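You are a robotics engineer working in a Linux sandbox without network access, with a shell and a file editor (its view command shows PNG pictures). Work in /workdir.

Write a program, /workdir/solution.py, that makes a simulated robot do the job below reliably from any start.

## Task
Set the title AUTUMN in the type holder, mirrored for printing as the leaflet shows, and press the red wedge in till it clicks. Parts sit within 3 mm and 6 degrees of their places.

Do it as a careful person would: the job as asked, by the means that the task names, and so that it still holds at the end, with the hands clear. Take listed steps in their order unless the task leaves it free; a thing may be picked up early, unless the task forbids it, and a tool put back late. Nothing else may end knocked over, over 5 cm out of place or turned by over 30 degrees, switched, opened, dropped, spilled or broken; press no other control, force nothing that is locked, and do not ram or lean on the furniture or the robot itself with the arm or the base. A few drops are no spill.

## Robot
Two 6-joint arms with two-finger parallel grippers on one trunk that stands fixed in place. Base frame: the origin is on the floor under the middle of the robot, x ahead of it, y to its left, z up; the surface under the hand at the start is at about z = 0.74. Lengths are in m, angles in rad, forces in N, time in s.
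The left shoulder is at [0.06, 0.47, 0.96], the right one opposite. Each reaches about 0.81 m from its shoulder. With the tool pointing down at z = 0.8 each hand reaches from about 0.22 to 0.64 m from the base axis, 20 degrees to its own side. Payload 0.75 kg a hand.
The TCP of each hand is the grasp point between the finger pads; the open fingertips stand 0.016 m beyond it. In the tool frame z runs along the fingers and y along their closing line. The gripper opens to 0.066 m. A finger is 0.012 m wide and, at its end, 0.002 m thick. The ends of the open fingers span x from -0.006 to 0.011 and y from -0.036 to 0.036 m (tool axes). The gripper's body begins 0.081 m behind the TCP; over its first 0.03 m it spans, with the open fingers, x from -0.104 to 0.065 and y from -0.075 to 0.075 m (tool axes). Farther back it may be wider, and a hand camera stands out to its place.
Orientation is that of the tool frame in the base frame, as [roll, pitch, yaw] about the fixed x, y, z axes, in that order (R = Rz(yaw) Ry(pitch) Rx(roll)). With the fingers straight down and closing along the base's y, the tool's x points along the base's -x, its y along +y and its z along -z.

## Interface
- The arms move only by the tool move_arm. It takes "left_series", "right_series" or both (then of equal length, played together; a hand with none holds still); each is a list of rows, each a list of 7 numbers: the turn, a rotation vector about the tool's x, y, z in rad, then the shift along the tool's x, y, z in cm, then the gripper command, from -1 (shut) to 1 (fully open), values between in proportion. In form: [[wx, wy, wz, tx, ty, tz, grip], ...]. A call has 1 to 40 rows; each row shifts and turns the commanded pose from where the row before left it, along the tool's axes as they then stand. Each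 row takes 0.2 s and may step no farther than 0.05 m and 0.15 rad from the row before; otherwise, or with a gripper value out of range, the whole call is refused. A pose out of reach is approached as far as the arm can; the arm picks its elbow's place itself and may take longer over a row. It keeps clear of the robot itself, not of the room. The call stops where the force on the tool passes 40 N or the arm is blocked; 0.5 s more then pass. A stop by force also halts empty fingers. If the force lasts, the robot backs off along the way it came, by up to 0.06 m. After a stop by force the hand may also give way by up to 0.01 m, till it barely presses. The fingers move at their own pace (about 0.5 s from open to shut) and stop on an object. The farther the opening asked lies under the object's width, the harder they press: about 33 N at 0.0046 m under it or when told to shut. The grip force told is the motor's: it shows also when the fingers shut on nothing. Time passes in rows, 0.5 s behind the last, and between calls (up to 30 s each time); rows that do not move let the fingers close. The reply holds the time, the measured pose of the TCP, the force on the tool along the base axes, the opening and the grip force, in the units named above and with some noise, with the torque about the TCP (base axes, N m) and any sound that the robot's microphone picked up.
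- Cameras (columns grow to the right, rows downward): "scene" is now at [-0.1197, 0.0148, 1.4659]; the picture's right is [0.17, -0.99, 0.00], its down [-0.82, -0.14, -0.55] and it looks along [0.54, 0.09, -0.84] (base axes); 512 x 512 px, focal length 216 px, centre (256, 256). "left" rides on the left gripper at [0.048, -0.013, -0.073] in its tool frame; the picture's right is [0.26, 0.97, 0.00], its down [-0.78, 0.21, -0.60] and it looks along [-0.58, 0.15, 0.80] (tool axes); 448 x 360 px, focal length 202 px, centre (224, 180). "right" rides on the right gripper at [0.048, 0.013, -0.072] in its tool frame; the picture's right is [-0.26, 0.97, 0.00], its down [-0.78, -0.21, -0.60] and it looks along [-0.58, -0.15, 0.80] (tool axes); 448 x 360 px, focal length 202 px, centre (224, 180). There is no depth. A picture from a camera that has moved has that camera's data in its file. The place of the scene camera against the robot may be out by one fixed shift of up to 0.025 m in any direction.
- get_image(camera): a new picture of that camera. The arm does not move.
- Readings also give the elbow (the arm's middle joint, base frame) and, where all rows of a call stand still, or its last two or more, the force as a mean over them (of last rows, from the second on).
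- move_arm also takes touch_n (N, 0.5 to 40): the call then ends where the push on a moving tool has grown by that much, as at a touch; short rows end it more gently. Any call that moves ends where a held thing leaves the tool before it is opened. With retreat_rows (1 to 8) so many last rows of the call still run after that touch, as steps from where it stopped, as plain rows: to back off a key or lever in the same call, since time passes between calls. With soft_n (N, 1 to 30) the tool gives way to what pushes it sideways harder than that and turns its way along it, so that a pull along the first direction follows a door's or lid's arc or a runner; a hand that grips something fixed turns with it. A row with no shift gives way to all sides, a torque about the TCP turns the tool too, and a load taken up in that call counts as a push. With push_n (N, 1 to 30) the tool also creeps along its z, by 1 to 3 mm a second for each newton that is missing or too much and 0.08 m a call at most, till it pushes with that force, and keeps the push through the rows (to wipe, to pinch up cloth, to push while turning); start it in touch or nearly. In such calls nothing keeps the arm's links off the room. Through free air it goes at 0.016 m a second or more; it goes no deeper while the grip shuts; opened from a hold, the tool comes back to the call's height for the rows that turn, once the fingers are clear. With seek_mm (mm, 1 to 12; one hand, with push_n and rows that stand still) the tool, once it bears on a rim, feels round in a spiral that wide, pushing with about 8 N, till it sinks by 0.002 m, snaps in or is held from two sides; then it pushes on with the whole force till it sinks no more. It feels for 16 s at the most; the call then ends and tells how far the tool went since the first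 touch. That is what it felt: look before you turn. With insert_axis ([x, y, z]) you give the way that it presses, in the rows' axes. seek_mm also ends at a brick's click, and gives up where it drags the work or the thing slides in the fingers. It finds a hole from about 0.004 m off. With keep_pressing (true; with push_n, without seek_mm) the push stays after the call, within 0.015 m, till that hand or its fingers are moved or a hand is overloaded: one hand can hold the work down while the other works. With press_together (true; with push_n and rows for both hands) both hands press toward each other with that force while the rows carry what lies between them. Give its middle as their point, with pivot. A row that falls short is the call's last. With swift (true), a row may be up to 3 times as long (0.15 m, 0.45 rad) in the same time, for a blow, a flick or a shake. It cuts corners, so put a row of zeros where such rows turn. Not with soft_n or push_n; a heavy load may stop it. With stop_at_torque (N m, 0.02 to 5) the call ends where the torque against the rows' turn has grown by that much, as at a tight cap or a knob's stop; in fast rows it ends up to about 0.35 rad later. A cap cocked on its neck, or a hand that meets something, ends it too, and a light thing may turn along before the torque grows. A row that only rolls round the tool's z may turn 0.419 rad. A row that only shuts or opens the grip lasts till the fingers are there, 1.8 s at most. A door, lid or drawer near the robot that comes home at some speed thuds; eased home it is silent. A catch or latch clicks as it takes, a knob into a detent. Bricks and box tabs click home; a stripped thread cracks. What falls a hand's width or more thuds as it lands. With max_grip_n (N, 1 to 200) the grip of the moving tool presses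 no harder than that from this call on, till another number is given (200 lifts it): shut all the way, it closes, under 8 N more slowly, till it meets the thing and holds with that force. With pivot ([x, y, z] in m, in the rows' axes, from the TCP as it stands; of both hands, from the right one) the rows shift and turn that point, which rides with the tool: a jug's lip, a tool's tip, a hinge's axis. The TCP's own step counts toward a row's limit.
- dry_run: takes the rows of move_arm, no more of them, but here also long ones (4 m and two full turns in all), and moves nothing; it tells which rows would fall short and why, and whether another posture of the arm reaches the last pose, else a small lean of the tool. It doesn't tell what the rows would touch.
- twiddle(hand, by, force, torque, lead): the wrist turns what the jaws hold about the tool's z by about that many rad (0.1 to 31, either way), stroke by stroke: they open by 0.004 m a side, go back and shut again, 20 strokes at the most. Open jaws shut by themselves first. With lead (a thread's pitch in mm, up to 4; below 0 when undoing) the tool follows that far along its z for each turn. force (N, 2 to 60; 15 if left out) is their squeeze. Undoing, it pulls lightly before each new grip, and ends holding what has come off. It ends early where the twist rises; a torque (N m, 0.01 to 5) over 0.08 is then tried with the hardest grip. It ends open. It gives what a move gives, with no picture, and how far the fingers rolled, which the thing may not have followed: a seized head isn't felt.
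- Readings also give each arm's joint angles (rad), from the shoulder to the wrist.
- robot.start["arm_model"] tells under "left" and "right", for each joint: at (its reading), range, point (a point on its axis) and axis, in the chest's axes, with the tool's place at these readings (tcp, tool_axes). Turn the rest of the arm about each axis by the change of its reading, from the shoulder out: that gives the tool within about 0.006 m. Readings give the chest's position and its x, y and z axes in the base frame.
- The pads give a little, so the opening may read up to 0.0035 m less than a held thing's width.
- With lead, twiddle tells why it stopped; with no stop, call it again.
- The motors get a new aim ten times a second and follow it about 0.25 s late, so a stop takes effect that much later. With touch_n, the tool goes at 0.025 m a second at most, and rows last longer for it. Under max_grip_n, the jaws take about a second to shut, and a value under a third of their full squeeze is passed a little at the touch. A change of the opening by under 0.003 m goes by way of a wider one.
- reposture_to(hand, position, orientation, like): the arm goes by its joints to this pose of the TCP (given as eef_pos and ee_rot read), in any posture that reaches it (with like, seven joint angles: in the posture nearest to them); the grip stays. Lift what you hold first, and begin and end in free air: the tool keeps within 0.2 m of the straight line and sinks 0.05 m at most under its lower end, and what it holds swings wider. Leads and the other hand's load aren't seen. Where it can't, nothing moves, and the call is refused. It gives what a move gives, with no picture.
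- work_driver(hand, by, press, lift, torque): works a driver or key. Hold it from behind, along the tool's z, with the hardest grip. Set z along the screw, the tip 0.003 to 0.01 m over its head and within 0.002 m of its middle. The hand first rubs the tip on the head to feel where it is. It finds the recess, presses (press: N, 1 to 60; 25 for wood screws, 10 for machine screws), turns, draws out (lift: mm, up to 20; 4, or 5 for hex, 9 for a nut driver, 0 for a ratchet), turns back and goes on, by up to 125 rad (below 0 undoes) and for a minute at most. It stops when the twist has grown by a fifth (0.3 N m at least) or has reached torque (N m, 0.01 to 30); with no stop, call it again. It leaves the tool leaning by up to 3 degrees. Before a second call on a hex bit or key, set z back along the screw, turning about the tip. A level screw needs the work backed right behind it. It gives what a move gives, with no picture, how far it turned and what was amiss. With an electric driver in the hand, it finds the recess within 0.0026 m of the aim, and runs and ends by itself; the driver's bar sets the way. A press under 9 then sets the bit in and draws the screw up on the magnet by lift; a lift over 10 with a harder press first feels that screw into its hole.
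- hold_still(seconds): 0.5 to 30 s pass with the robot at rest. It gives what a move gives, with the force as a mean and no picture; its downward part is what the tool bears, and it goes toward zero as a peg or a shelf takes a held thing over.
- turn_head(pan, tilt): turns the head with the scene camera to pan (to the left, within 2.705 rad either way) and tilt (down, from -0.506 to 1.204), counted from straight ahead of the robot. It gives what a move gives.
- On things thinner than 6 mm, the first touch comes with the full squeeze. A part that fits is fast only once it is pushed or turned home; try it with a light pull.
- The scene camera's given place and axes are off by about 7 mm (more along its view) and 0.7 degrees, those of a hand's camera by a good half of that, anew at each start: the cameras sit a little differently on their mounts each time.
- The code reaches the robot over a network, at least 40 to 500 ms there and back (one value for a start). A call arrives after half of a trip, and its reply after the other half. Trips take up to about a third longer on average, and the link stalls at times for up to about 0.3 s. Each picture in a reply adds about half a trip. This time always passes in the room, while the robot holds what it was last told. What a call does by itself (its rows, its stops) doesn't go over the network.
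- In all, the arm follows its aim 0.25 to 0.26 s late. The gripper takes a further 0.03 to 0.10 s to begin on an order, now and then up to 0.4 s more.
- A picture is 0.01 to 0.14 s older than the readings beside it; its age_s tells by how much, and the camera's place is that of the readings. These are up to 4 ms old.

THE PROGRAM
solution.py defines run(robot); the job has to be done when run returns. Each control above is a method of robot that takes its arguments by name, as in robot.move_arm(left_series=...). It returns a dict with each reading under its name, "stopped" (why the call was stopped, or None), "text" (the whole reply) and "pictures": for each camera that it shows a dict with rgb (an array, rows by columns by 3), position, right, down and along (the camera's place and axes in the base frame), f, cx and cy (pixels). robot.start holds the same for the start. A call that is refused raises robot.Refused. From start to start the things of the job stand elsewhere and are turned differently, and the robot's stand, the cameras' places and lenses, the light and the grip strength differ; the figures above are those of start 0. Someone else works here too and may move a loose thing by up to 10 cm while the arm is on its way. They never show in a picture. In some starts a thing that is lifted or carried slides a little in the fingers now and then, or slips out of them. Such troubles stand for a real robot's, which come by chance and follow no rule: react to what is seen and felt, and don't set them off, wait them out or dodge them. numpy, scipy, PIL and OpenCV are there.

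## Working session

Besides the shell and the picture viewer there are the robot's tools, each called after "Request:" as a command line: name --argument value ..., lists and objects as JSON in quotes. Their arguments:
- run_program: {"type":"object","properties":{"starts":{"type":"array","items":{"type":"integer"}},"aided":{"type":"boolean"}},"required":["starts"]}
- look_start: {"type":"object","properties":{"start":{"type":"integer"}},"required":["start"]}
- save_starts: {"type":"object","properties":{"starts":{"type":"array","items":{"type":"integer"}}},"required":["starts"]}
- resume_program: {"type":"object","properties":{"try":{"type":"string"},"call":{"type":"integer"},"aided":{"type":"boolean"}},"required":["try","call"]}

Start 0 reads:
time_s: 0.0
left_eef_pos: [0.2707, 0.1009, 1.0764]
left_ee_rot: [3.129, -0.007, 3.138]
left_wrist_force: [-0.2, -0.5, -0.7]
left_torque: [0.01, 0.04, -0.01]
left_grip_width: 0.066
left_grasp_force: 0.0
left_joint angles: [1.052, 0.246, 0.0, 1.192, 0.002, 1.719, 1.047]
left_elbow: [0.1249, 0.3562, 1.2359]
right_eef_pos: [0.3243, -0.1384, 1.0513]
right_ee_rot: [-3.129, -0.011, -3.138]
right_wrist_force: [-0.4, 0.1, -0.2]
right_torque: [0.02, 0.01, -0.01]
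right_grip_width: 0.066
right_grasp_force: 0.1
right_joint angles: [0.897, 0.234, 0.0, 1.293, 0.002, 1.632, 0.892]
right_elbow: [0.1399, -0.3699, 1.2381]
chest position: [0.0, -0.0, 0.9599]
chest axes: [[1.0, 0.0, 0.0], [0.0, 1.0, 0.0], [0.0, 0.0, 1.0]]
head pan, tilt: [0.168, 0.99]
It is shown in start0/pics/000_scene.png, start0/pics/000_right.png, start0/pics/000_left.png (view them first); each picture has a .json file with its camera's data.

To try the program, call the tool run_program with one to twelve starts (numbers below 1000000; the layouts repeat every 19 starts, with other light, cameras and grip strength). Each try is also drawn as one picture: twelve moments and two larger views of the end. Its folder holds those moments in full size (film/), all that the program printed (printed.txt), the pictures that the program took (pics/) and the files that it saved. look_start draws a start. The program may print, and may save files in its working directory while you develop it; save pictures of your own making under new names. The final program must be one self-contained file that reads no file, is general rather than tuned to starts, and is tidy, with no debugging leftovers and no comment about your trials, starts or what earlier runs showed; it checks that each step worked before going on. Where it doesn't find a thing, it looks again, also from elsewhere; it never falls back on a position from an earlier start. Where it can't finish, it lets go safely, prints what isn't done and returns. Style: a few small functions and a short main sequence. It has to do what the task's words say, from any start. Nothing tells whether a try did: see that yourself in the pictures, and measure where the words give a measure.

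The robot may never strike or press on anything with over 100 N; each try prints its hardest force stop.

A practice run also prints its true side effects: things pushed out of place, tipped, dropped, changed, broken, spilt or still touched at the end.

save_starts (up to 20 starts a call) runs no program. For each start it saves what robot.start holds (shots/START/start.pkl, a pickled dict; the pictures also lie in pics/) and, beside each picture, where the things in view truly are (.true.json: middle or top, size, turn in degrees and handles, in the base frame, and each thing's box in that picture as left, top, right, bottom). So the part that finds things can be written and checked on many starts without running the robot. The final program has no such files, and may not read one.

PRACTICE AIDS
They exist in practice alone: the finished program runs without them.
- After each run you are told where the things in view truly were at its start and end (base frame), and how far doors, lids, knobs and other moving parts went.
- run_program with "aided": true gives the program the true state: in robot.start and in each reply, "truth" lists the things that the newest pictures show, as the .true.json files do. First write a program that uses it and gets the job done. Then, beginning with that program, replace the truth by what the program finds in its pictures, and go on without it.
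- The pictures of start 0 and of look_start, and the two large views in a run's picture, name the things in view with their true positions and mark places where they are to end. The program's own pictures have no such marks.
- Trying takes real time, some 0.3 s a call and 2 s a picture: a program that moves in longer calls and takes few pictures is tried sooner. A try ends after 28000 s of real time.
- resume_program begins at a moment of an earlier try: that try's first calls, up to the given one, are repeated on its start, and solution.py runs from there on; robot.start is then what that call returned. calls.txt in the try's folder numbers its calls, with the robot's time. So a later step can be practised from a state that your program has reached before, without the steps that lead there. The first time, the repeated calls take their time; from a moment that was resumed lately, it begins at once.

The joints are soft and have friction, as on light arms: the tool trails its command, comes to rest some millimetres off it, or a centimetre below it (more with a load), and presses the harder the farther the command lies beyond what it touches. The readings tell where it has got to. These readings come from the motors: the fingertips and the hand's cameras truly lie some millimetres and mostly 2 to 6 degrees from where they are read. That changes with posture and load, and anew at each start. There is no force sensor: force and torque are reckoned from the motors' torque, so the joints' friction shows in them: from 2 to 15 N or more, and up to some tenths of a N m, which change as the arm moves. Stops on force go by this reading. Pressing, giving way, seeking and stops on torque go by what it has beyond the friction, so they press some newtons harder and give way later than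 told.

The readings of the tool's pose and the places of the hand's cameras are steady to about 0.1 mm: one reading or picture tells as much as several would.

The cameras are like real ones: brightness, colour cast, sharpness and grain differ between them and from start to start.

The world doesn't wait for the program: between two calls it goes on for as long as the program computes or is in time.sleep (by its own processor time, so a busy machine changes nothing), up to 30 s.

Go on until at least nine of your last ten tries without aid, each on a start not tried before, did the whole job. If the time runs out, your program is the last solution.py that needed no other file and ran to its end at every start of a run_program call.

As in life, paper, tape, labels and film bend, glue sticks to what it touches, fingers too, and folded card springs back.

```bash
cd /workdir; ls -laR . | head -50; cat start0/pics/*.json; nproc; free -g; python3 -c "import cv2, scipy, numpy; print(cv2.__version__, scipy.__version__, numpy.__version__)"
```

```text
.:
total 16
drwxr-xr-x  4 agent agent 4096 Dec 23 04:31 .
drwxr-xr-x 22 root  root  4096 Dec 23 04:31 ..
drwxr-xr-x  2 agent agent 4096 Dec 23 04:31 pics
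drwxr-xr-x  3 agent agent 4096 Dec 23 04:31 start0

./pics:
total 8
drwxr-xr-x 2 agent agent 4096 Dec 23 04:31 .
drwxr-xr-x 4 agent agent 4096 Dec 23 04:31 ..

./start0:
total 12
drwxr-xr-x 3 agent agent 4096 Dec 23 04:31 .
drwxr-xr-x 4 agent agent 4096 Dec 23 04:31 ..
drwxr-xr-x 2 agent agent 4096 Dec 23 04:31 pics

./start0/pics:
total 940
drwxr-xr-x 2 agent agent   4096 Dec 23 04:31 .
drwxr-xr-x 3 agent agent   4096 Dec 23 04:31 ..
-rw-r--r-- 1 agent agent    198 Jan  1  1970 000_left.json
-rw-r--r-- 1 agent agent 281058 Jan  1  1970 000_left.png
-rw-r--r-- 1 agent agent    199 Jan  1  1970 000_right.json
-rw-r--r-- 1 agent agent 256525 Jan  1  1970 000_right.png
-rw-r--r-- 1 agent agent    198 Jan  1  1970 000_scene.json
-rw-r--r-- 1 agent agent 400212 Jan  1  1970 000_scene.png
{"position": [0.2231, 0.0866, 1.1485], "right": [-0.2528, 0.9674, 0.0162], "down": [0.7811, 0.1941, 0.5934], "along": [0.5709, 0.1628, -0.8047], "f": 202.3, "cx": 224.0, "cy": 180.0, "age_s": 0.028}{"position": [0.2762, -0.1254, 1.1244], "right": [0.2522, 0.9676, -0.013], "down": [0.7831, -0.1962, 0.5902], "along": [0.5685, -0.159, -0.8071], "f": 202.3, "cx": 224.0, "cy": 180.0, "age_s": 0.047}{"position": [-0.1197, 0.0148, 1.4659], "right": [0.1675, -0.9859, 0.0], "down": [-0.8236, -0.1399, -0.5496], "along": [0.5418, 0.092, -0.8354], "f": 215.6, "cx": 256.0, "cy": 256.0, "age_s": 0.036}2
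               total        used        free      shared  buff/cache   available
Mem:               3           0           3           0           0           3
Swap:              0           0           0
4.12.0 1.16.1 2.3.5
```

View /workdir/start0/pics/000_scene.png

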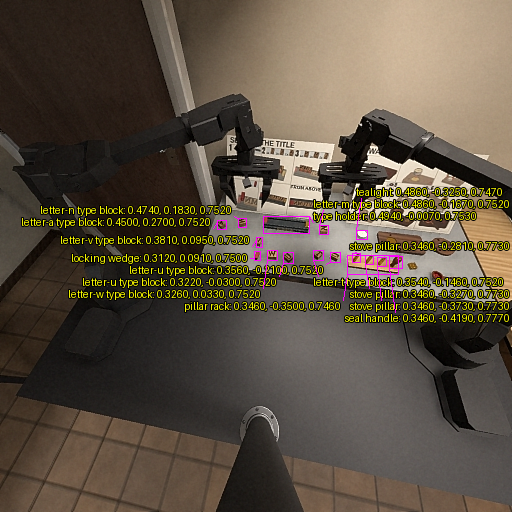

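View /workdir/start0/pics/000_right.png

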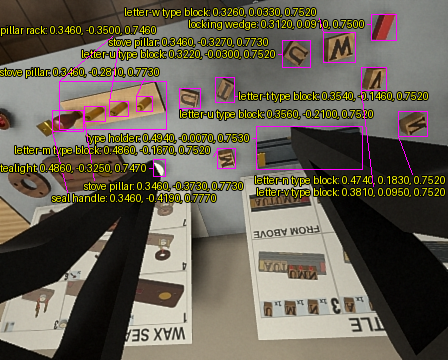

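View /workdir/start0/pics/000_left.png

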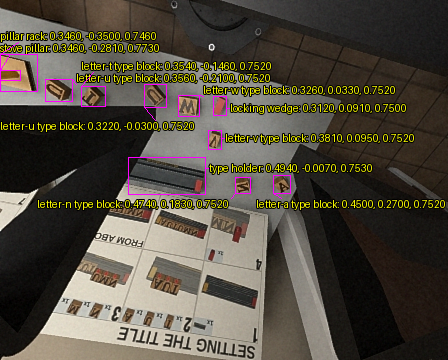

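Request:
save_starts --starts '[0,1,2,3,4,5,6,7,8,9,10,11,12,13,14,15,16,17,18]'

```text
shots/0: start.pkl, pics/000_scene.true.json, pics/000_right.true.json, pics/000_left.true.json
shots/1: start.pkl, pics/000_scene.true.json, pics/000_right.true.json, pics/000_left.true.json
shots/2: start.pkl, pics/000_scene.true.json, pics/000_right.true.json, pics/000_left.true.json
shots/3: start.pkl, pics/000_scene.true.json, pics/000_right.true.json, pics/000_left.true.json
shots/4: start.pkl, pics/000_scene.true.json, pics/000_right.true.json, pics/000_left.true.json
shots/5: start.pkl, pics/000_scene.true.json, pics/000_right.true.json, pics/000_left.true.json
shots/6: start.pkl, pics/000_scene.true.json, pics/000_right.true.json, pics/000_left.true.json
shots/7: start.pkl, pics/000_scene.true.json, pics/000_right.true.json, pics/000_left.true.json
shots/8: start.pkl, pics/000_scene.true.json, pics/000_right.true.json, pics/000_left.true.json
shots/9: start.pkl, pics/000_scene.true.json, pics/000_right.true.json, pics/000_left.true.json
shots/10: start.pkl, pics/000_scene.true.json, pics/000_right.true.json, pics/000_left.true.json
shots/11: start.pkl, pics/000_scene.true.json, pics/000_right.true.json, pics/000_left.true.json
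shots/12: start.pkl, pics/000_scene.true.json, pics/000_right.true.json, pics/000_left.true.json
shots/13: start.pkl, pics/000_scene.true.json, pics/000_right.true.json, pics/000_left.true.json
shots/14: start.pkl, pics/000_scene.true.json, pics/000_right.true.json, pics/000_left.true.json
shots/15: start.pkl, pics/000_scene.true.json, pics/000_right.true.json, pics/000_left.true.json
shots/16: start.pkl, pics/000_scene.true.json, pics/000_right.true.json, pics/000_left.true.json
shots/17: start.pkl, pics/000_scene.true.json, pics/000_right.true.json, pics/000_left.true.json
shots/18: start.pkl, pics/000_scene.true.json, pics/000_right.true.json, pics/000_left.true.json
```

```bash
cd /workdir; ls shots/0/pics; cat shots/0/pics/000_scene.true.json; echo; python3 -c "
import pickle
s=pickle.load(open('shots/0/start.pkl','rb'))
for k,v in s.items():
    if k=='pictures':
        for c,p in v.items(): print(c,{a:(b if a!='rgb' else b.shape) for a,b in p.items()})
    else: print(k,':',v)
"
```

```text
000_left.json
000_left.png
000_left.true.json
000_right.json
000_right.png
000_right.true.json
000_scene.json
000_scene.png
000_scene.true.json
{"time_s": 0.0, "things": [{"name": "type holder", "centre": [0.494, -0.007, 0.753], "size": [0.194, 0.06, 0.027], "yaw": -90.0, "tilt": 0, "foot_top_z": [0.74, 0.767], "box": [263, 216, 309, 233]}, {"name": "letter-a type block", "centre": [0.45, 0.27, 0.752], "size": [0.025, 0.03, 0.023], "yaw": 141.0, "tilt": 0, "foot_top_z": [0.74, 0.763], "box": [217, 220, 226, 229]}, {"name": "letter-u type block", "centre": [0.356, -0.21, 0.752], "size": [0.023, 0.03, 0.023], "yaw": -26.0, "tilt": 0, "foot_top_z": [0.74, 0.763], "box": [330, 252, 340, 262]}, {"name": "letter-t type block", "centre": [0.354, -0.146, 0.752], "size": [0.021, 0.03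, 0.023], "yaw": -127.0, "tilt": 0, "foot_top_z": [0.74, 0.763], "box": [313, 250, 323, 260]}, {"name": "letter-u type block", "centre": [0.322, -0.03, 0.752], "size": [0.023, 0.03, 0.023], "yaw": -39.0, "tilt": 0, "foot_top_z": [0.74, 0.763], "box": [283, 252, 293, 263]}, {"name": "letter-m type block", "centre": [0.486, -0.167, 0.752], "size": [0.031, 0.03, 0.023], "yaw": -175.0, "tilt": 0, "foot_top_z": [0.74, 0.763], "box": [319, 225, 328, 234]}, {"name": "letter-n type block", "centre": [0.474, 0.183, 0.752], "size": [0.027, 0.03, 0.023], "yaw": 28.0, "tilt": 0, "foot_top_z": [0.74, 0.763], "box": [238, 218, 246, 227]}, {"name": "locking wedge", "centre": [0.312, 0.091, 0.75], "size": [0.014, 0.029, 0.02], "yaw": 79.0, "tilt": 0, "foot_top_z": [0.74, 0.759], "box": [254, 251, 260, 260]}, {"name": "stove pillar", "centre": [0.346, -0.281, 0.773], "size": [0.012, 0.012, 0.056], "yaw": -90.0, "tilt": 0, "foot_top_z": [0.745, 0.801], "box": [352, 253, 360, 262]}, {"name": "stove pillar", "centre": [0.346, -0.327, 0.773], "size": [0.012, 0.012, 0.056], "yaw": -90.0, "tilt": 0, "foot_top_z": [0.745, 0.801], "box": [365, 255, 373, 264]}, {"name": "letter-w type block", "centre": [0.326, 0.033, 0.752], "size": [0.035, 0.03, 0.023], "yaw": -86.0, "tilt": 0, "foot_top_z": [0.74, 0.763], "box": [267, 250, 277, 260]}, {"name": "letter-v type block", "centre": [0.381, 0.095, 0.752], "size": [0.019, 0.03, 0.023], "yaw": -95.0, "tilt": 0, "foot_top_z": [0.74, 0.763], "box": [256, 237, 262, 247]}, {"name": "stove pillar", "centre": [0.346, -0.373, 0.773], "size": [0.012, 0.012, 0.056], "yaw": -90.0, "tilt": 0, "foot_top_z": [0.745, 0.801], "box": [377, 257, 386, 266]}, {"name": "pillar rack", "centre": [0.346, -0.35, 0.746], "size": [0.18, 0.05, 0.012], "yaw": -90.0, "tilt": 0, "foot_top_z":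 [0.74, 0.752], "box": [347, 255, 398, 274]}, {"name": "seal handle", "centre": [0.346, -0.419, 0.777], "size": [0.024, 0.024, 0.066], "yaw": -90.0, "tilt": 0, "foot_top_z": [0.744, 0.81], "box": [389, 256, 402, 268]}, {"name": "tealight", "centre": [0.486, -0.325, 0.747], "size": [0.038, 0.038, 0.015], "yaw": -90.0, "tilt": 0, "foot_top_z": [0.74, 0.755], "box": [356, 230, 367, 239]}]}
stopped : None
text : time_s: 0.0
left_eef_pos: [0.2707, 0.1009, 1.0764]
left_ee_rot: [3.129, -0.007, 3.138]
left_wrist_force: [-0.2, -0.5, -0.7]
left_torque: [0.01, 0.04, -0.01]
left_grip_width: 0.066
left_grasp_force: 0.0
left_joint angles: [1.052, 0.246, 0.0, 1.192, 0.002, 1.719, 1.047]
left_elbow: [0.1249, 0.3562, 1.2359]
right_eef_pos: [0.3243, -0.1384, 1.0513]
right_ee_rot: [-3.129, -0.011, -3.138]
right_wrist_force: [-0.4, 0.1, -0.2]
right_torque: [0.02, 0.01, -0.01]
right_grip_width: 0.066
right_grasp_force: 0.1
right_joint angles: [0.897, 0.234, 0.0, 1.293, 0.002, 1.632, 0.892]
right_elbow: [0.1399, -0.3699, 1.2381]
chest position: [0.0, -0.0, 0.9599]
chest axes: [[1.0, 0.0, 0.0], [0.0, 1.0, 0.0], [0.0, 0.0, 1.0]]
head pan, tilt: [0.168, 0.99]
time_s : 0.0
left_eef_pos : [0.2707, 0.1009, 1.0764]
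left_ee_rot : [3.129, -0.007, 3.138]
left_wrist_force : [-0.2, -0.5, -0.7]
left_torque : [0.01, 0.04, -0.01]
left_grip_width : 0.066
left_grasp_force : 0.0
left_joint angles : [1.052, 0.246, 0.0, 1.192, 0.002, 1.719, 1.047]
left_elbow : [0.1249, 0.3562, 1.2359]
right_eef_pos : [0.3243, -0.1384, 1.0513]
right_ee_rot : [-3.129, -0.011, -3.138]
right_wrist_force : [-0.4, 0.1, -0.2]
right_torque : [0.02, 0.01, -0.01]
right_grip_width : 0.066
right_grasp_force : 0.1
right_joint angles : [0.897, 0.234, 0.0, 1.293, 0.002, 1.632, 0.892]
right_elbow : [0.1399, -0.3699, 1.2381]
chest position : [0.0, -0.0, 0.9599]
chest axes : [[1.0, 0.0, 0.0], [0.0, 1.0, 0.0], [0.0, 0.0, 1.0]]
head pan, tilt : [0.168, 0.99]
scene {'position': array([-0.1197,  0.0148,  1.4659]), 'right': array([ 0.1675, -0.9859,  0.    ]), 'down': array([-0.8236, -0.1399, -0.5496]), 'along': array([ 0.5418,  0.092 , -0.8354]), 'f': 215.6, 'cx': 256.0, 'cy': 256.0, 'age_s': 0.036, 'rgb': (512, 512, 3)}
right {'position': array([ 0.2762, -0.1254,  1.1244]), 'right': array([ 0.2522,  0.9676, -0.013 ]), 'down': array([ 0.7831, -0.1962,  0.5902]), 'along': array([ 0.5685, -0.159 , -0.8071]), 'f': 202.3, 'cx': 224.0, 'cy': 180.0, 'age_s': 0.047, 'rgb': (360, 448, 3)}
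left {'position': array([0.2231, 0.0866, 1.1485]), 'right': array([-0.2528,  0.9674,  0.0162]), 'down': array([0.7811, 0.1941, 0.5934]), 'along': array([ 0.5709,  0.1628, -0.8047]), 'f': 202.3, 'cx': 224.0, 'cy': 180.0, 'age_s': 0.028, 'rgb': (360, 448, 3)}
arm_model : {'left': {'at': [1.05174, 0.24592, 0.0, 1.19258, 0.00105, 1.71863, 1.0479], 'range': [[-3.05433, 3.05433], [-1.81514, 1.22173], [0.0, 0.0], [0.03491, 3.10669], [-3.05433, 3.05433], [-1.8326, 2.19911], [-3.05433, 3.05433]], 'point': [[0.06, 0.47, -0.048], [0.06, 0.47, 0.0], [0.06, 0.47, 0.0], [0.1249, 0.3565, 0.2765], [0.2232, 0.1843, 0.3029], [0.2724, 0.0983, 0.3161], [0.2715, 0.0996, 0.2113]], 'axis': [[0.0, 0.0, -1.0], [0.8683, 0.4961, 0.0], [0.0, 0.0, 0.0], [0.8683, 0.4961, 0.0], [-0.4918, 0.8607, -0.1319], [0.8683, 0.496, -0.001], [0.0086, -0.013, 0.9999]], 'slides': [False, False, False, False, False, False, False], 'tcp': [0.2708, 0.1009, 0.1163], 'tool_axes': [[-1.0, 0.0031, 0.0078], [0.0032, 0.9999, 0.013], [-0.0078, 0.013, -0.9999]]}, 'right': {'at': [0.8971, 0.2344, 0.0, 1.29259, 0.00157, 1.63153, 0.89239], 'range': [[-3.05433, 3.05433], [-1.81514, 1.22173], [0.0, 0.0], [0.03491, 3.10669], [-3.05433, 3.05433], [-1.8326, 2.19911], [-3.05433, 3.05433]], 'point': [[0.06, -0.47, -0.0481], [0.06, -0.47, 0.0], [0.06, -0.47, 0.0], [0.1396, -0.3703, 0.278], [0.2643, -0.2142, 0.2867], [0.3266, -0.1361, 0.2911], [0.3254, -0.1374, 0.1864]], 'axis': [[0.0, 0.0, 1.0], [-0.7815, 0.6239, 0.0], [0.0, 0.0, 0.0], [-0.7815, 0.6239, 0.0], [0.6233, 0.7807, 0.0438], [-0.7815, 0.6239, 0.0015], [-0.0118, -0.0123, -0.9999]], 'slides': [False, False, False, False, False, False, False], 'tcp': [0.3243, -0.1385, 0.0914], 'tool_axes': [[-0.9999, -0.0039, 0.011], [-0.0041, 0.9999, -0.0123], [-0.011, -0.0123, -0.9999]]}}
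```

```bash
cd /workdir; python3 -c "
from PIL import Image
ims=[Image.open(f'shots/0/pics/000_{c}.png') for c in ['left','right']]
W=Image.new('RGB',(448*3,360*3))
ims[0].rotate(180).resize((448*3,360*3),Image.LANCZOS).save('pics/l0.png')
ims[1].rotate(180).resize((448*3,360*3),Image.LANCZOS).save('pics/r0.png')
Image.open('shots/0/pics/000_scene.png').crop((190,110,450,310)).resize((1300,1000),Image.LANCZOS).save('pics/s0.png')
"
```

```text
(no output)
```

View /workdir/pics/l0.png

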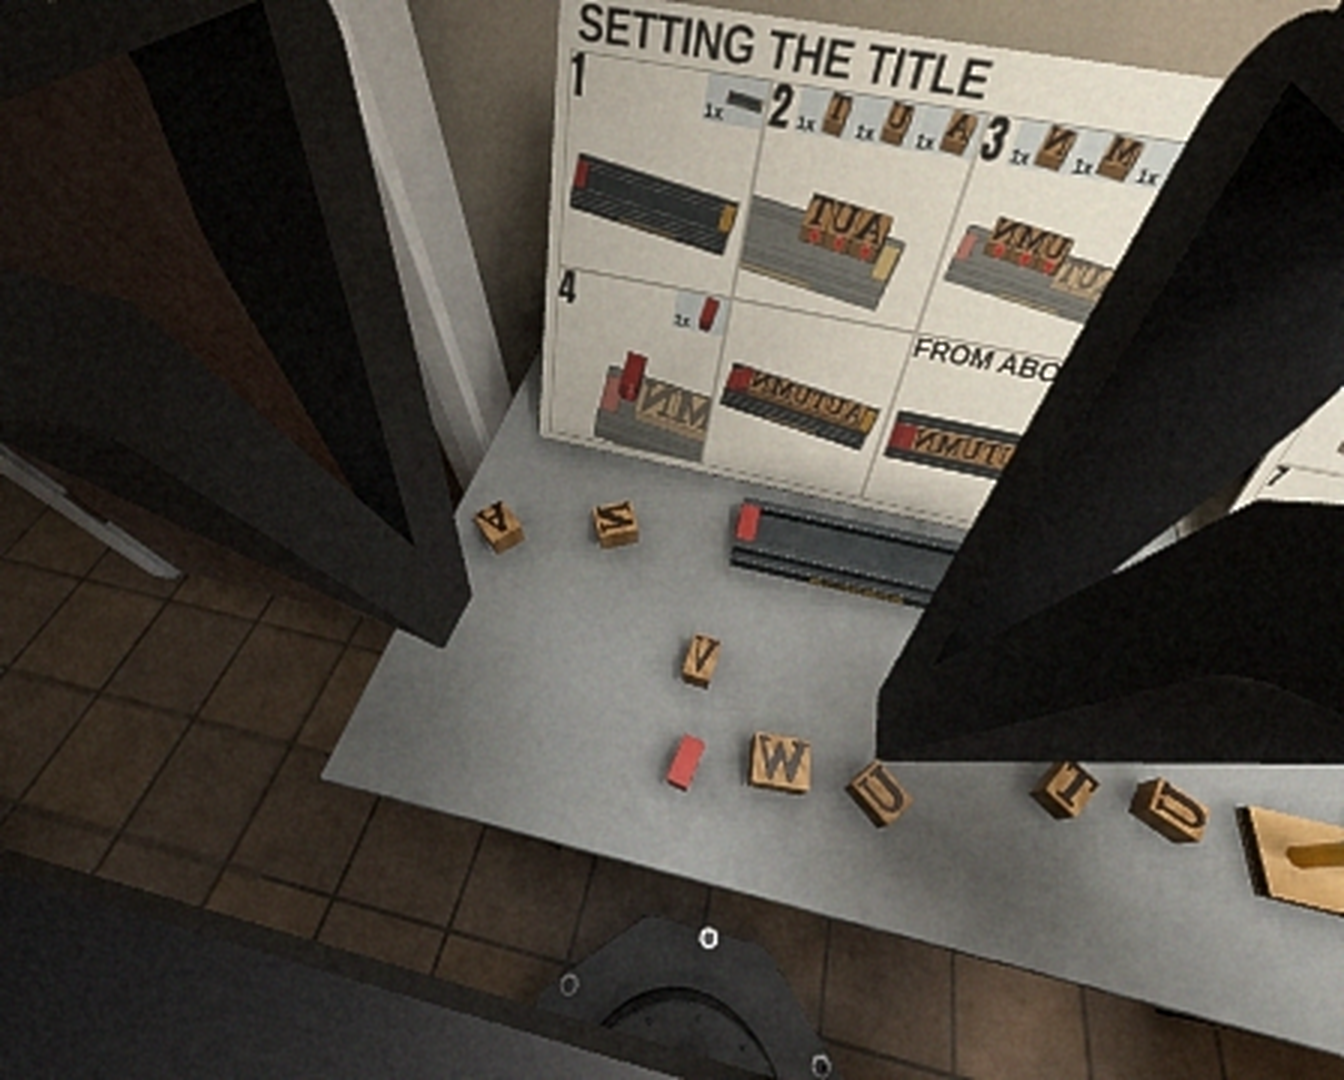

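View /workdir/pics/r0.png

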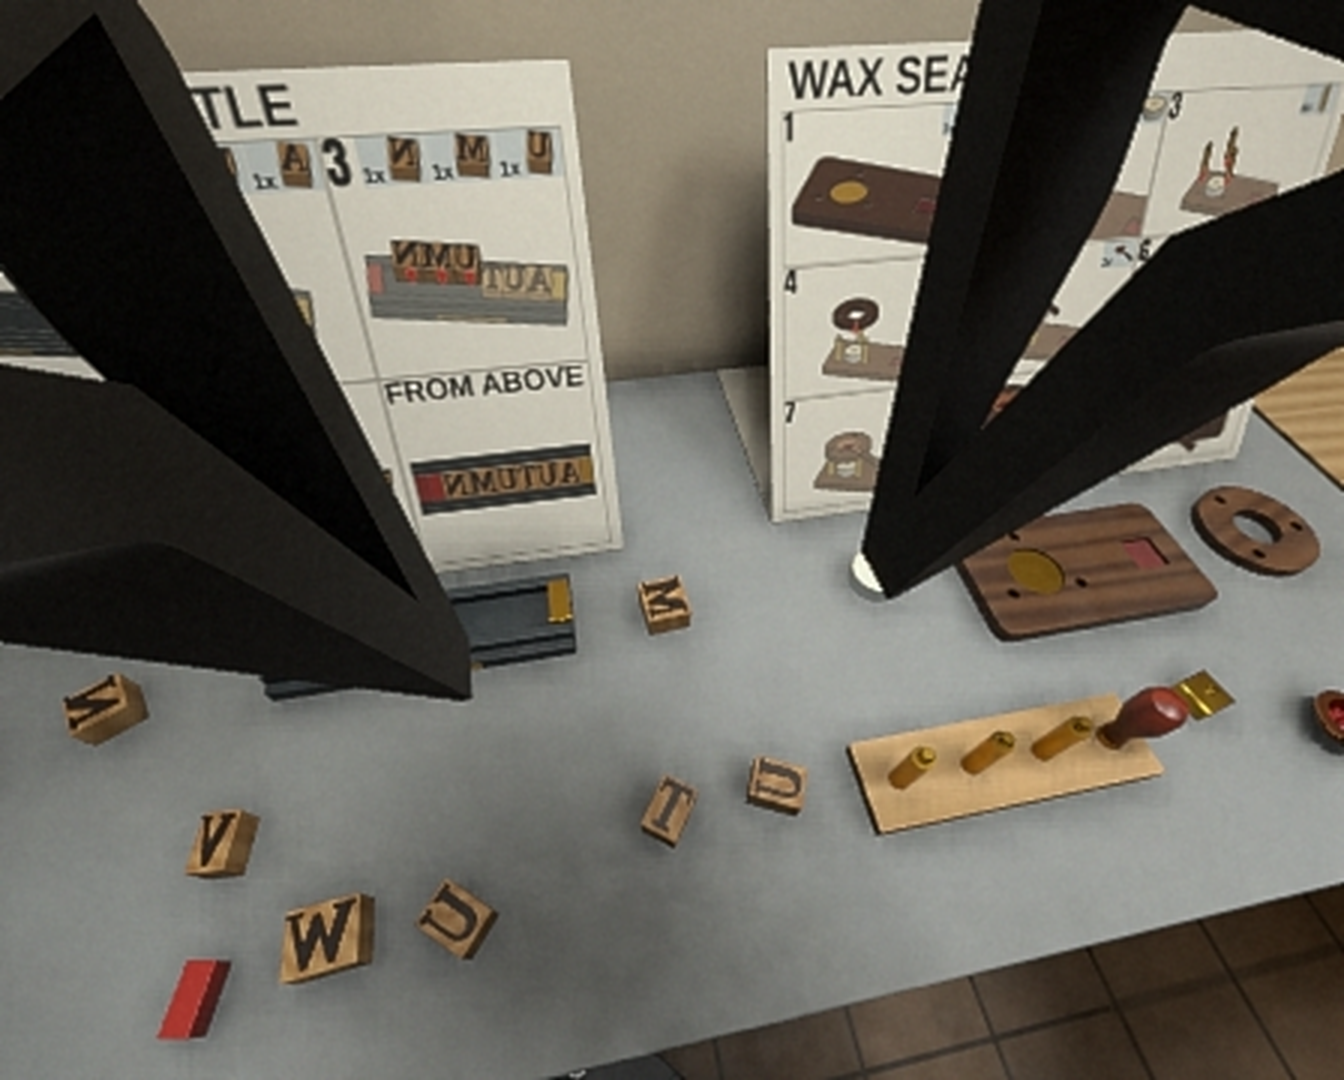

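View /workdir/pics/s0.png

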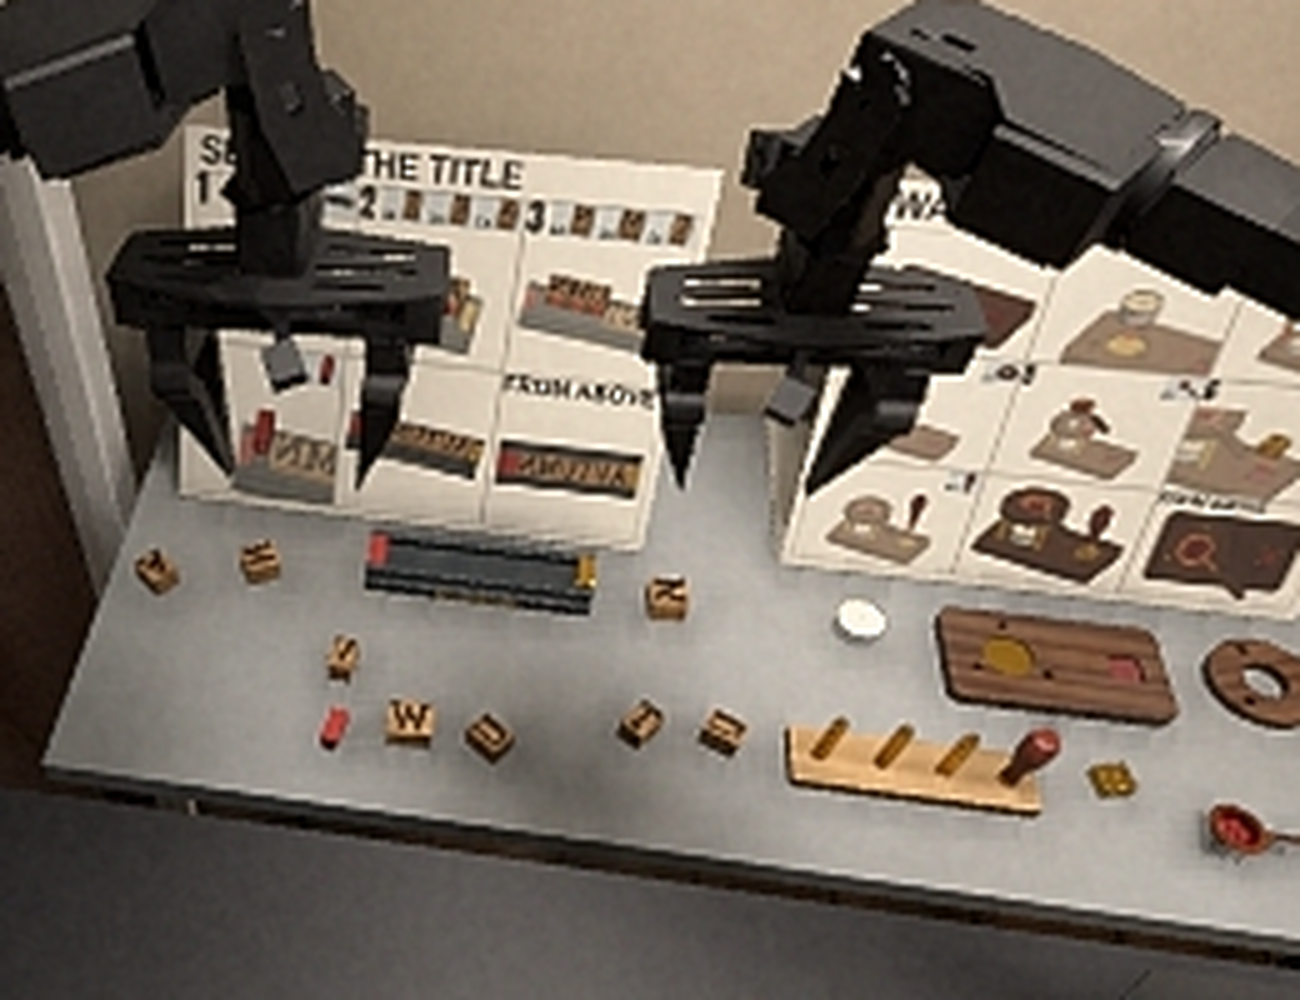

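```bash
cd /workdir; python3 -c "
import json,pickle
for s in range(19):
    th={}
    st=pickle.load(open(f'shots/{s}/start.pkl','rb'))
    d=json.load(open(f'shots/{s}/pics/000_scene.true.json'))['things']
    print(s, st['left_eef_pos'], st['right_eef_pos'], st['head pan, tilt'], st['chest position'], round(st['pictures']['left']['f']), round(st['pictures']['scene']['f']))
    print('   ', '; '.join(f\"{t['name'].replace(' type block','').replace('letter-','')} {t['centre'][0]:.3f},{t['centre'][1]:.3f} {t['yaw']:.0f}\"+(' tilt' if t['tilt'] else '') for t in d if 'pillar' not in t['name'] or 'rack' in t['name']), d[0]['foot_top_z'])
"
```

```text
0 [0.2707, 0.1009, 1.0764] [0.3243, -0.1384, 1.0513] [0.168, 0.99] [0.0, -0.0, 0.9599] 202 216
    type holder 0.494,-0.007 -90; a 0.450,0.270 141; u 0.356,-0.210 -26; t 0.354,-0.146 -127; u 0.322,-0.030 -39; m 0.486,-0.167 -175; n 0.474,0.183 28; locking wedge 0.312,0.091 79; w 0.326,0.033 -86; v 0.381,0.095 -95; pillar rack 0.346,-0.350 -90; seal handle 0.346,-0.419 -90; tealight 0.486,-0.325 -90 [0.74, 0.767]
1 [0.3462, 0.0631, 1.0057] [0.4083, -0.305, 1.0432] [0.047, 1.164] [-0.0002, 0.0001, 0.9602] 202 236
    type holder 0.408,-0.037 89; a 0.303,0.131 41; u 0.435,-0.222 -142; t 0.381,-0.194 -102; u 0.384,-0.268 23; m 0.285,-0.203 -161; n 0.427,0.131 -122; locking wedge 0.333,0.061 -98; v 0.331,-0.005 -95; w 0.276,-0.067 -86; tealight 0.436,-0.425 -90; type leaflet 0.597,-0.126 -89; pillar rack 0.296,-0.450 -90 [0.74, 0.767]
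2 [0.3192, 0.151, 1.063] [0.3259, -0.1356, 1.0208] [-0.084, 0.974] [0.0001, 0.0001, 0.96] 202 212
    type holder 0.534,-0.026 -95; a 0.504,0.121 -136; u 0.342,-0.110 -156; t 0.502,-0.275 -94; u 0.416,0.146 -80; m 0.416,-0.191 70; n 0.410,-0.115 -139; locking wedge 0.480,0.177 81; w 0.376,-0.017 -86; v 0.431,0.045 -95; pillar rack 0.396,-0.400 -90; seal handle 0.396,-0.469 -90; tealight 0.536,-0.375 -90 [0.74, 0.767]
3 [0.3296, 0.1264, 0.9884] [0.3717, -0.1875, 1.0049] [0.082, 1.143] [0.0, 0.0001, 0.9599] 202 214
    type holder 0.481,-0.049 -86; a 0.381,-0.097 -151; u 0.500,-0.186 62; t 0.387,-0.197 38; u 0.372,0.047 77; m 0.302,-0.183 33; n 0.341,0.110 -32; locking wedge 0.410,0.169 99; v 0.381,-0.005 -95; w 0.326,-0.067 -86; type leaflet 0.644,-0.055 -88; tealight 0.486,-0.425 -90; pillar rack 0.346,-0.450 -90 [0.74, 0.767]
4 [0.309, 0.1717, 1.0715] [0.3289, -0.1254, 1.0296] [0.096, 0.869] [0.0001, 0.0001, 0.9599] 202 196
    type holder 0.488,0.013 -92; a 0.460,0.254 -73; u 0.373,-0.184 81; t 0.295,0.180 128; u 0.410,-0.060 -99; m 0.470,0.167 31; n 0.401,0.257 -11; locking wedge 0.320,-0.064 62; w 0.326,0.033 -86; v 0.381,0.095 -95; pillar rack 0.346,-0.350 -90; tealight 0.486,-0.325 -90; seal handle 0.346,-0.419 -90 [0.74, 0.767]
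5 [0.3267, 0.1345, 1.0342] [0.3704, -0.192, 0.9937] [0.188, 0.885] [-0.0002, -0.0002, 0.9602] 202 202
    type holder 0.523,0.050 -91; a 0.428,0.189 -151; u 0.489,-0.244 -170; t 0.493,-0.092 85; u 0.378,0.127 122; m 0.461,-0.145 72; n 0.359,0.050 85; locking wedge 0.547,-0.090 -103; w 0.376,-0.017 -86; v 0.431,0.045 -95; pillar rack 0.396,-0.400 -90; tealight 0.536,-0.375 -90; seal handle 0.396,-0.469 -90 [0.74, 0.767]
6 [0.3373, 0.3721, 1.0735] [0.3496, -0.0389, 0.9814] [0.269, 0.935] [0.0001, 0.0001, 0.96] 202 235Traceback (most recent call last):
  File "<string>", line 8, in <module>
    print('   ', '; '.join(f"{t['name'].replace(' type block','').replace('letter-','')} {t['centre'][0]:.3f},{t['centre'][1]:.3f} {t['yaw']:.0f}"+(' tilt' if t['tilt'] else '') for t in d if 'pillar' not in t['name'] or 'rack' in t['name']), d[0]['foot_top_z'])
                 ~~~~~~~~~^^^^^^^^^^^^^^^^^^^^^^^^^^^^^^^^^^^^^^^^^^^^^^^^^^^^^^^^^^^^^^^^^^^^^^^^^^^^^^^^^^^^^^^^^^^^^^^^^^^^^^^^^^^^^^^^^^^^^^^^^^^^^^^^^^^^^^^^^^^^^^^^^^^^^^^^^^^^^^^^^^^^^^^^^^^^^^^^^^^^^^^^^^^^^^^^^^^^^^^^^^^^^^^^^^^^^^^
  File "<string>", line 8, in <genexpr>
    print('   ', '; '.join(f"{t['name'].replace(' type block','').replace('letter-','')} {t['centre'][0]:.3f},{t['centre'][1]:.3f} {t['yaw']:.0f}"+(' tilt' if t['tilt'] else '') for t in d if 'pillar' not in t['name'] or 'rack' in t['name']), d[0]['foot_top_z'])
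                                                                                                                                    ~^^^^^^^
KeyError: 'yaw'
```

```bash
cd /workdir; python3 -c "
import json,pickle
for s in range(19):
    th={}
    st=pickle.load(open(f'shots/{s}/start.pkl','rb'))
    for c in ['left','right','scene']:
        for t in json.load(open(f'shots/{s}/pics/000_{c}.true.json'))['things']:
            th[(t['name'],tuple(t.get('centre',t.get('top',[0]))))]=t
    d=list(th.values())
    print(s, st['left_eef_pos'], st['right_eef_pos'], st['head pan, tilt'], round(st['pictures']['left']['f']), round(st['pictures']['scene']['f']))
    print('   ', '; '.join(f\"{t['name'].replace(' type block','').replace('letter-','')} {t['centre'][0]:.3f},{t['centre'][1]:.3f} {t.get('yaw',999):.0f}\"+(' tilt' if t.get('tilt') else '') for t in sorted(d,key=lambda t:t['name']) if 'centre' in t and ('letter' in t['name'] or 'wedge' in t['name'] or 'type' in t['name'] or 'rack' in t['name'])), d[0].get('foot_top_z'))
    if s in (1,6): print([t for t in d if 'yaw' not in t or 'leaflet' in t['name']])
"
```

```text
0 [0.2707, 0.1009, 1.0764] [0.3243, -0.1384, 1.0513] [0.168, 0.99] 202 216
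    a 0.450,0.270 141; m 0.486,-0.167 -175; n 0.474,0.183 28; t 0.354,-0.146 -127; u 0.356,-0.210 -26; u 0.322,-0.030 -39; v 0.381,0.095 -95; w 0.326,0.033 -86; locking wedge 0.312,0.091 79; pillar rack 0.346,-0.350 -90; type holder 0.494,-0.007 -90 [0.74, 0.767]
1 [0.3462, 0.0631, 1.0057] [0.4083, -0.305, 1.0432] [0.047, 1.164] 202 236
    a 0.303,0.131 41; m 0.285,-0.203 -161; n 0.427,0.131 -122; t 0.381,-0.194 -102; u 0.435,-0.222 -142; u 0.384,-0.268 23; v 0.331,-0.005 -95; w 0.276,-0.067 -86; locking wedge 0.333,0.061 -98; pillar rack 0.296,-0.450 -90; type holder 0.408,-0.037 89; type leaflet 0.597,-0.126 -89 [0.74, 0.767]
[{'name': 'type leaflet', 'centre': [0.597, -0.126, 0.873], 'size': [0.42, 0.193, 0.265], 'yaw': -89.0, 'tilt': 0, 'foot_top_z': [0.74, 1.005], 'box': [245, 69, 381, 172]}]
2 [0.3192, 0.151, 1.063] [0.3259, -0.1356, 1.0208] [-0.084, 0.974] 202 212
    a 0.504,0.121 -136; m 0.416,-0.191 70; n 0.410,-0.115 -139; t 0.502,-0.275 -94; u 0.342,-0.110 -156; u 0.416,0.146 -80; v 0.431,0.045 -95; w 0.376,-0.017 -86; locking wedge 0.480,0.177 81; pillar rack 0.396,-0.400 -90; type holder 0.534,-0.026 -95 [0.74, 0.767]
3 [0.3296, 0.1264, 0.9884] [0.3717, -0.1875, 1.0049] [0.082, 1.143] 202 214
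    a 0.381,-0.097 -151; m 0.302,-0.183 33; n 0.341,0.110 -32; t 0.387,-0.197 38; u 0.500,-0.186 62; u 0.372,0.047 77; v 0.381,-0.005 -95; w 0.326,-0.067 -86; locking wedge 0.410,0.169 99; pillar rack 0.346,-0.450 -90; type holder 0.481,-0.049 -86; type leaflet 0.644,-0.055 -88 [0.74, 0.767]
4 [0.309, 0.1717, 1.0715] [0.3289, -0.1254, 1.0296] [0.096, 0.869] 202 196
    a 0.460,0.254 -73; m 0.470,0.167 31; n 0.401,0.257 -11; t 0.295,0.180 128; u 0.373,-0.184 81; u 0.410,-0.060 -99; v 0.381,0.095 -95; w 0.326,0.033 -86; locking wedge 0.320,-0.064 62; pillar rack 0.346,-0.350 -90; type holder 0.488,0.013 -92 [0.74, 0.767]
5 [0.3267, 0.1345, 1.0342] [0.3704, -0.192, 0.9937] [0.188, 0.885] 202 202
    a 0.428,0.189 -151; m 0.461,-0.145 72; n 0.359,0.050 85; t 0.493,-0.092 85; u 0.489,-0.244 -170; u 0.378,0.127 122; v 0.431,0.045 -95; w 0.376,-0.017 -86; locking wedge 0.547,-0.090 -103; pillar rack 0.396,-0.400 -90; type holder 0.523,0.050 -91 [0.74, 0.767]
6 [0.3373, 0.3721, 1.0735] [0.3496, -0.0389, 0.9814] [0.269, 0.935] 202 235
    a 0.341,0.198 145; m 0.351,-0.097 115; n 0.370,0.253 33; t 0.424,-0.117 152; u 0.329,0.000 156; u 0.499,0.290 112; v 0.381,0.145 -95; w 0.326,0.083 -86; locking wedge 0.430,0.243 -152; pillar rack 0.346,-0.300 -90; type holder 0.444,0.094 -88; type leaflet 0.627,0.046 -90 [0.74, 0.767]
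[{'name': 'type leaflet', 'centre': [0.627, 0.046, 0.873], 'size': [0.42, 0.193, 0.265], 'yaw': -90.0, 'tilt': 0, 'foot_top_z': [0.74, 1.005], 'box': [247, 151, 373, 249]}, {'name': 'door lever', 'centre': [0.606, 0.562, 1.021], 'handles': [[0.528, 0.592, 1.022]], 'moves': 'turns', 'axis': [-1.0, 0.0, 0.0], 'pivot': [0.586, 0.522, 1.02], 'now': -0.0, 'shut_open': [0.0, 40.0]}]
7 [0.3321, 0.119, 1.0513] [0.3822, -0.1638, 0.9742] [-0.195, 1.059] 202 241
    a 0.296,0.100 -161; m 0.304,-0.043 -38; n 0.379,0.023 -48; t 0.472,-0.120 -102; u 0.474,-0.196 -35; u 0.360,-0.105 43; v 0.381,0.095 -95; w 0.326,0.033 -86; locking wedge 0.442,0.193 -93; pillar rack 0.346,-0.350 -90; type holder 0.477,0.039 -103 [0.74, 0.767]
8 [0.3497, 0.0453, 1.0281] [0.3871, -0.2907, 1.0573] [0.061, 0.843] 202 195
    a 0.294,0.111 -6; m 0.436,-0.313 16; n 0.343,0.030 1; t 0.392,0.037 29; u 0.330,-0.254 -68; u 0.462,0.084 126; v 0.381,-0.055 -95; w 0.326,-0.117 -86; locking wedge 0.420,0.117 -174; pillar rack 0.346,-0.500 -90; type holder 0.479,-0.117 -99; type leaflet 0.645,-0.095 -90 [0.74, 0.767]
9 [0.3688, 0.2814, 1.0199] [0.3468, -0.0574, 0.9895] [0.182, 0.981] 202 241
    a 0.381,0.027 -50; m 0.461,-0.088 -3; n 0.379,0.238 -166; t 0.411,-0.125 -36; u 0.306,-0.113 -17; u 0.441,0.201 75; v 0.381,0.095 -95; w 0.326,0.033 -86; locking wedge 0.451,0.263 173; pillar rack 0.346,-0.350 -90; type holder 0.476,0.064 -75; type leaflet 0.645,0.055 -90 [0.74, 0.767]
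10 [0.3335, 0.2521, 1.0579] [0.283, -0.0548, 1.0437] [-0.005, 1.049] 202 209
    a 0.485,0.223 70; m 0.510,-0.190 -176; n 0.410,0.146 121; t 0.361,0.261 -69; u 0.471,0.162 -15; u 0.535,0.248 -169; v 0.431,0.095 -95; w 0.376,0.033 -86; locking wedge 0.415,-0.058 -173; pillar rack 0.396,-0.350 -90; type holder 0.511,-0.025 -89 [0.74, 0.767]
11 [0.382, 0.1673, 0.9817] [0.3129, -0.1629, 1.0597] [0.072, 0.75] 202 202
    a 0.407,0.096 -2; m 0.368,-0.218 -142; n 0.429,0.146 32; t 0.375,-0.154 -62; u 0.419,-0.094 70; u 0.506,-0.099 -162; v 0.431,0.045 -95; w 0.376,-0.017 -86; locking wedge 0.354,-0.105 95; pillar rack 0.396,-0.400 -90; type holder 0.519,0.040 -81; type leaflet 0.691,0.024 -92 [0.74, 0.767]
12 [0.3269, 0.1344, 1.0021] [0.2752, -0.0849, 1.056] [0.204, 1.016] 202 230
    a 0.324,0.200 65; m 0.449,-0.158 115; n 0.455,0.246 82; t 0.402,0.010 -142; u 0.303,-0.101 -32; u 0.435,-0.223 -16; v 0.381,0.095 -95; w 0.326,0.033 -86; locking wedge 0.336,0.278 147; pillar rack 0.346,-0.350 -90; type holder 0.480,0.098 -95; type leaflet 0.639,0.057 -89 [0.74, 0.767]
13 [0.391, 0.1439, 0.9546] [0.3724, -0.1868, 1.0178] [0.075, 1.054] 202 226
    a 0.325,0.179 103; m 0.450,-0.257 23; n 0.430,0.139 165; t 0.364,0.126 51; u 0.450,-0.168 151; u 0.315,0.072 121; v 0.381,-0.005 -95; w 0.326,-0.067 -86; locking wedge 0.363,-0.167 161; pillar rack 0.346,-0.450 -90; type holder 0.475,-0.003 72; type leaflet 0.645,-0.045 -90 [0.74, 0.767]
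14 [0.3136, 0.1623, 1.0658] [0.3796, -0.1727, 0.9994] [0.15, 0.84] 202 230
    a 0.408,0.177 81; m 0.405,-0.178 -157; n 0.352,0.143 113; t 0.348,-0.089 6; u 0.505,-0.166 156; u 0.398,-0.093 -95; v 0.431,0.045 -95; w 0.376,-0.017 -86; locking wedge 0.452,-0.193 -9; pillar rack 0.396,-0.400 -90; type holder 0.518,0.031 75 [0.74, 0.767]
15 [0.2801, 0.0688, 1.0475] [0.3506, -0.2264, 1.0479] [-0.063, 0.829] 202 264
    a 0.364,0.052 -61; m 0.363,-0.334 -143; n 0.463,-0.108 0; t 0.428,-0.280 60; u 0.487,-0.317 -120; u 0.491,0.030 99; v 0.431,-0.055 -95; w 0.376,-0.117 -86; locking wedge 0.553,0.026 -15; pillar rack 0.396,-0.500 -90; type holder 0.540,-0.118 -89; type leaflet 0.693,-0.107 -91 [0.74, 0.767]
16 [0.3282, 0.1315, 1.0578] [0.335, -0.1107, 1.0391] [-0.101, 1.096] 202 236
    a 0.509,-0.112 -8; m 0.436,-0.218 48; n 0.530,0.197 -7; t 0.399,0.177 147; u 0.546,-0.202 -31; u 0.411,-0.082 -78; v 0.431,0.045 -95; w 0.376,-0.017 -86; locking wedge 0.352,0.058 64; pillar rack 0.396,-0.400 -90; type holder 0.507,0.046 -82; type leaflet 0.692,-0.009 -88 [0.74, 0.767]
17 [0.3103, 0.1694, 1.0702] [0.2662, -0.1107, 1.0769] [-0.124, 0.75] 202 193
    a 0.452,0.051 -21; m 0.377,-0.125 -133; n 0.360,0.065 128; t 0.553,-0.239 165; u 0.447,-0.057 -85; u 0.513,0.151 -163; v 0.431,-0.005 -95; w 0.376,-0.067 -86; locking wedge 0.489,-0.180 -127; type holder 0.539,-0.045 -94 [0.74, 0.767]
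18 [0.3397, 0.0941, 0.9854] [0.3204, -0.1476, 1.0149] [-0.007, 1.126] 202 210
    a 0.404,0.050 38; m 0.381,-0.281 -113; n 0.330,0.120 -85; t 0.453,-0.237 122; u 0.381,-0.090 -141; u 0.298,-0.205 173; v 0.381,-0.005 -95; w 0.326,-0.067 -86; locking wedge 0.313,0.054 -152; pillar rack 0.346,-0.450 -90; type holder 0.491,-0.002 -89; type leaflet 0.644,-0.038 -92 [0.74, 0.767]
```

```bash
cd /workdir; python3 -c "
from PIL import Image
W=Image.new('RGB',(400*4,300*5))
for s in range(19):
    W.paste(Image.open(f'shots/{s}/pics/000_scene.png').crop((56,60,456,360)),((s%4)*400,(s//4)*300))
W.save('pics/all_scene.png')
"
```

```text
(no output)
```

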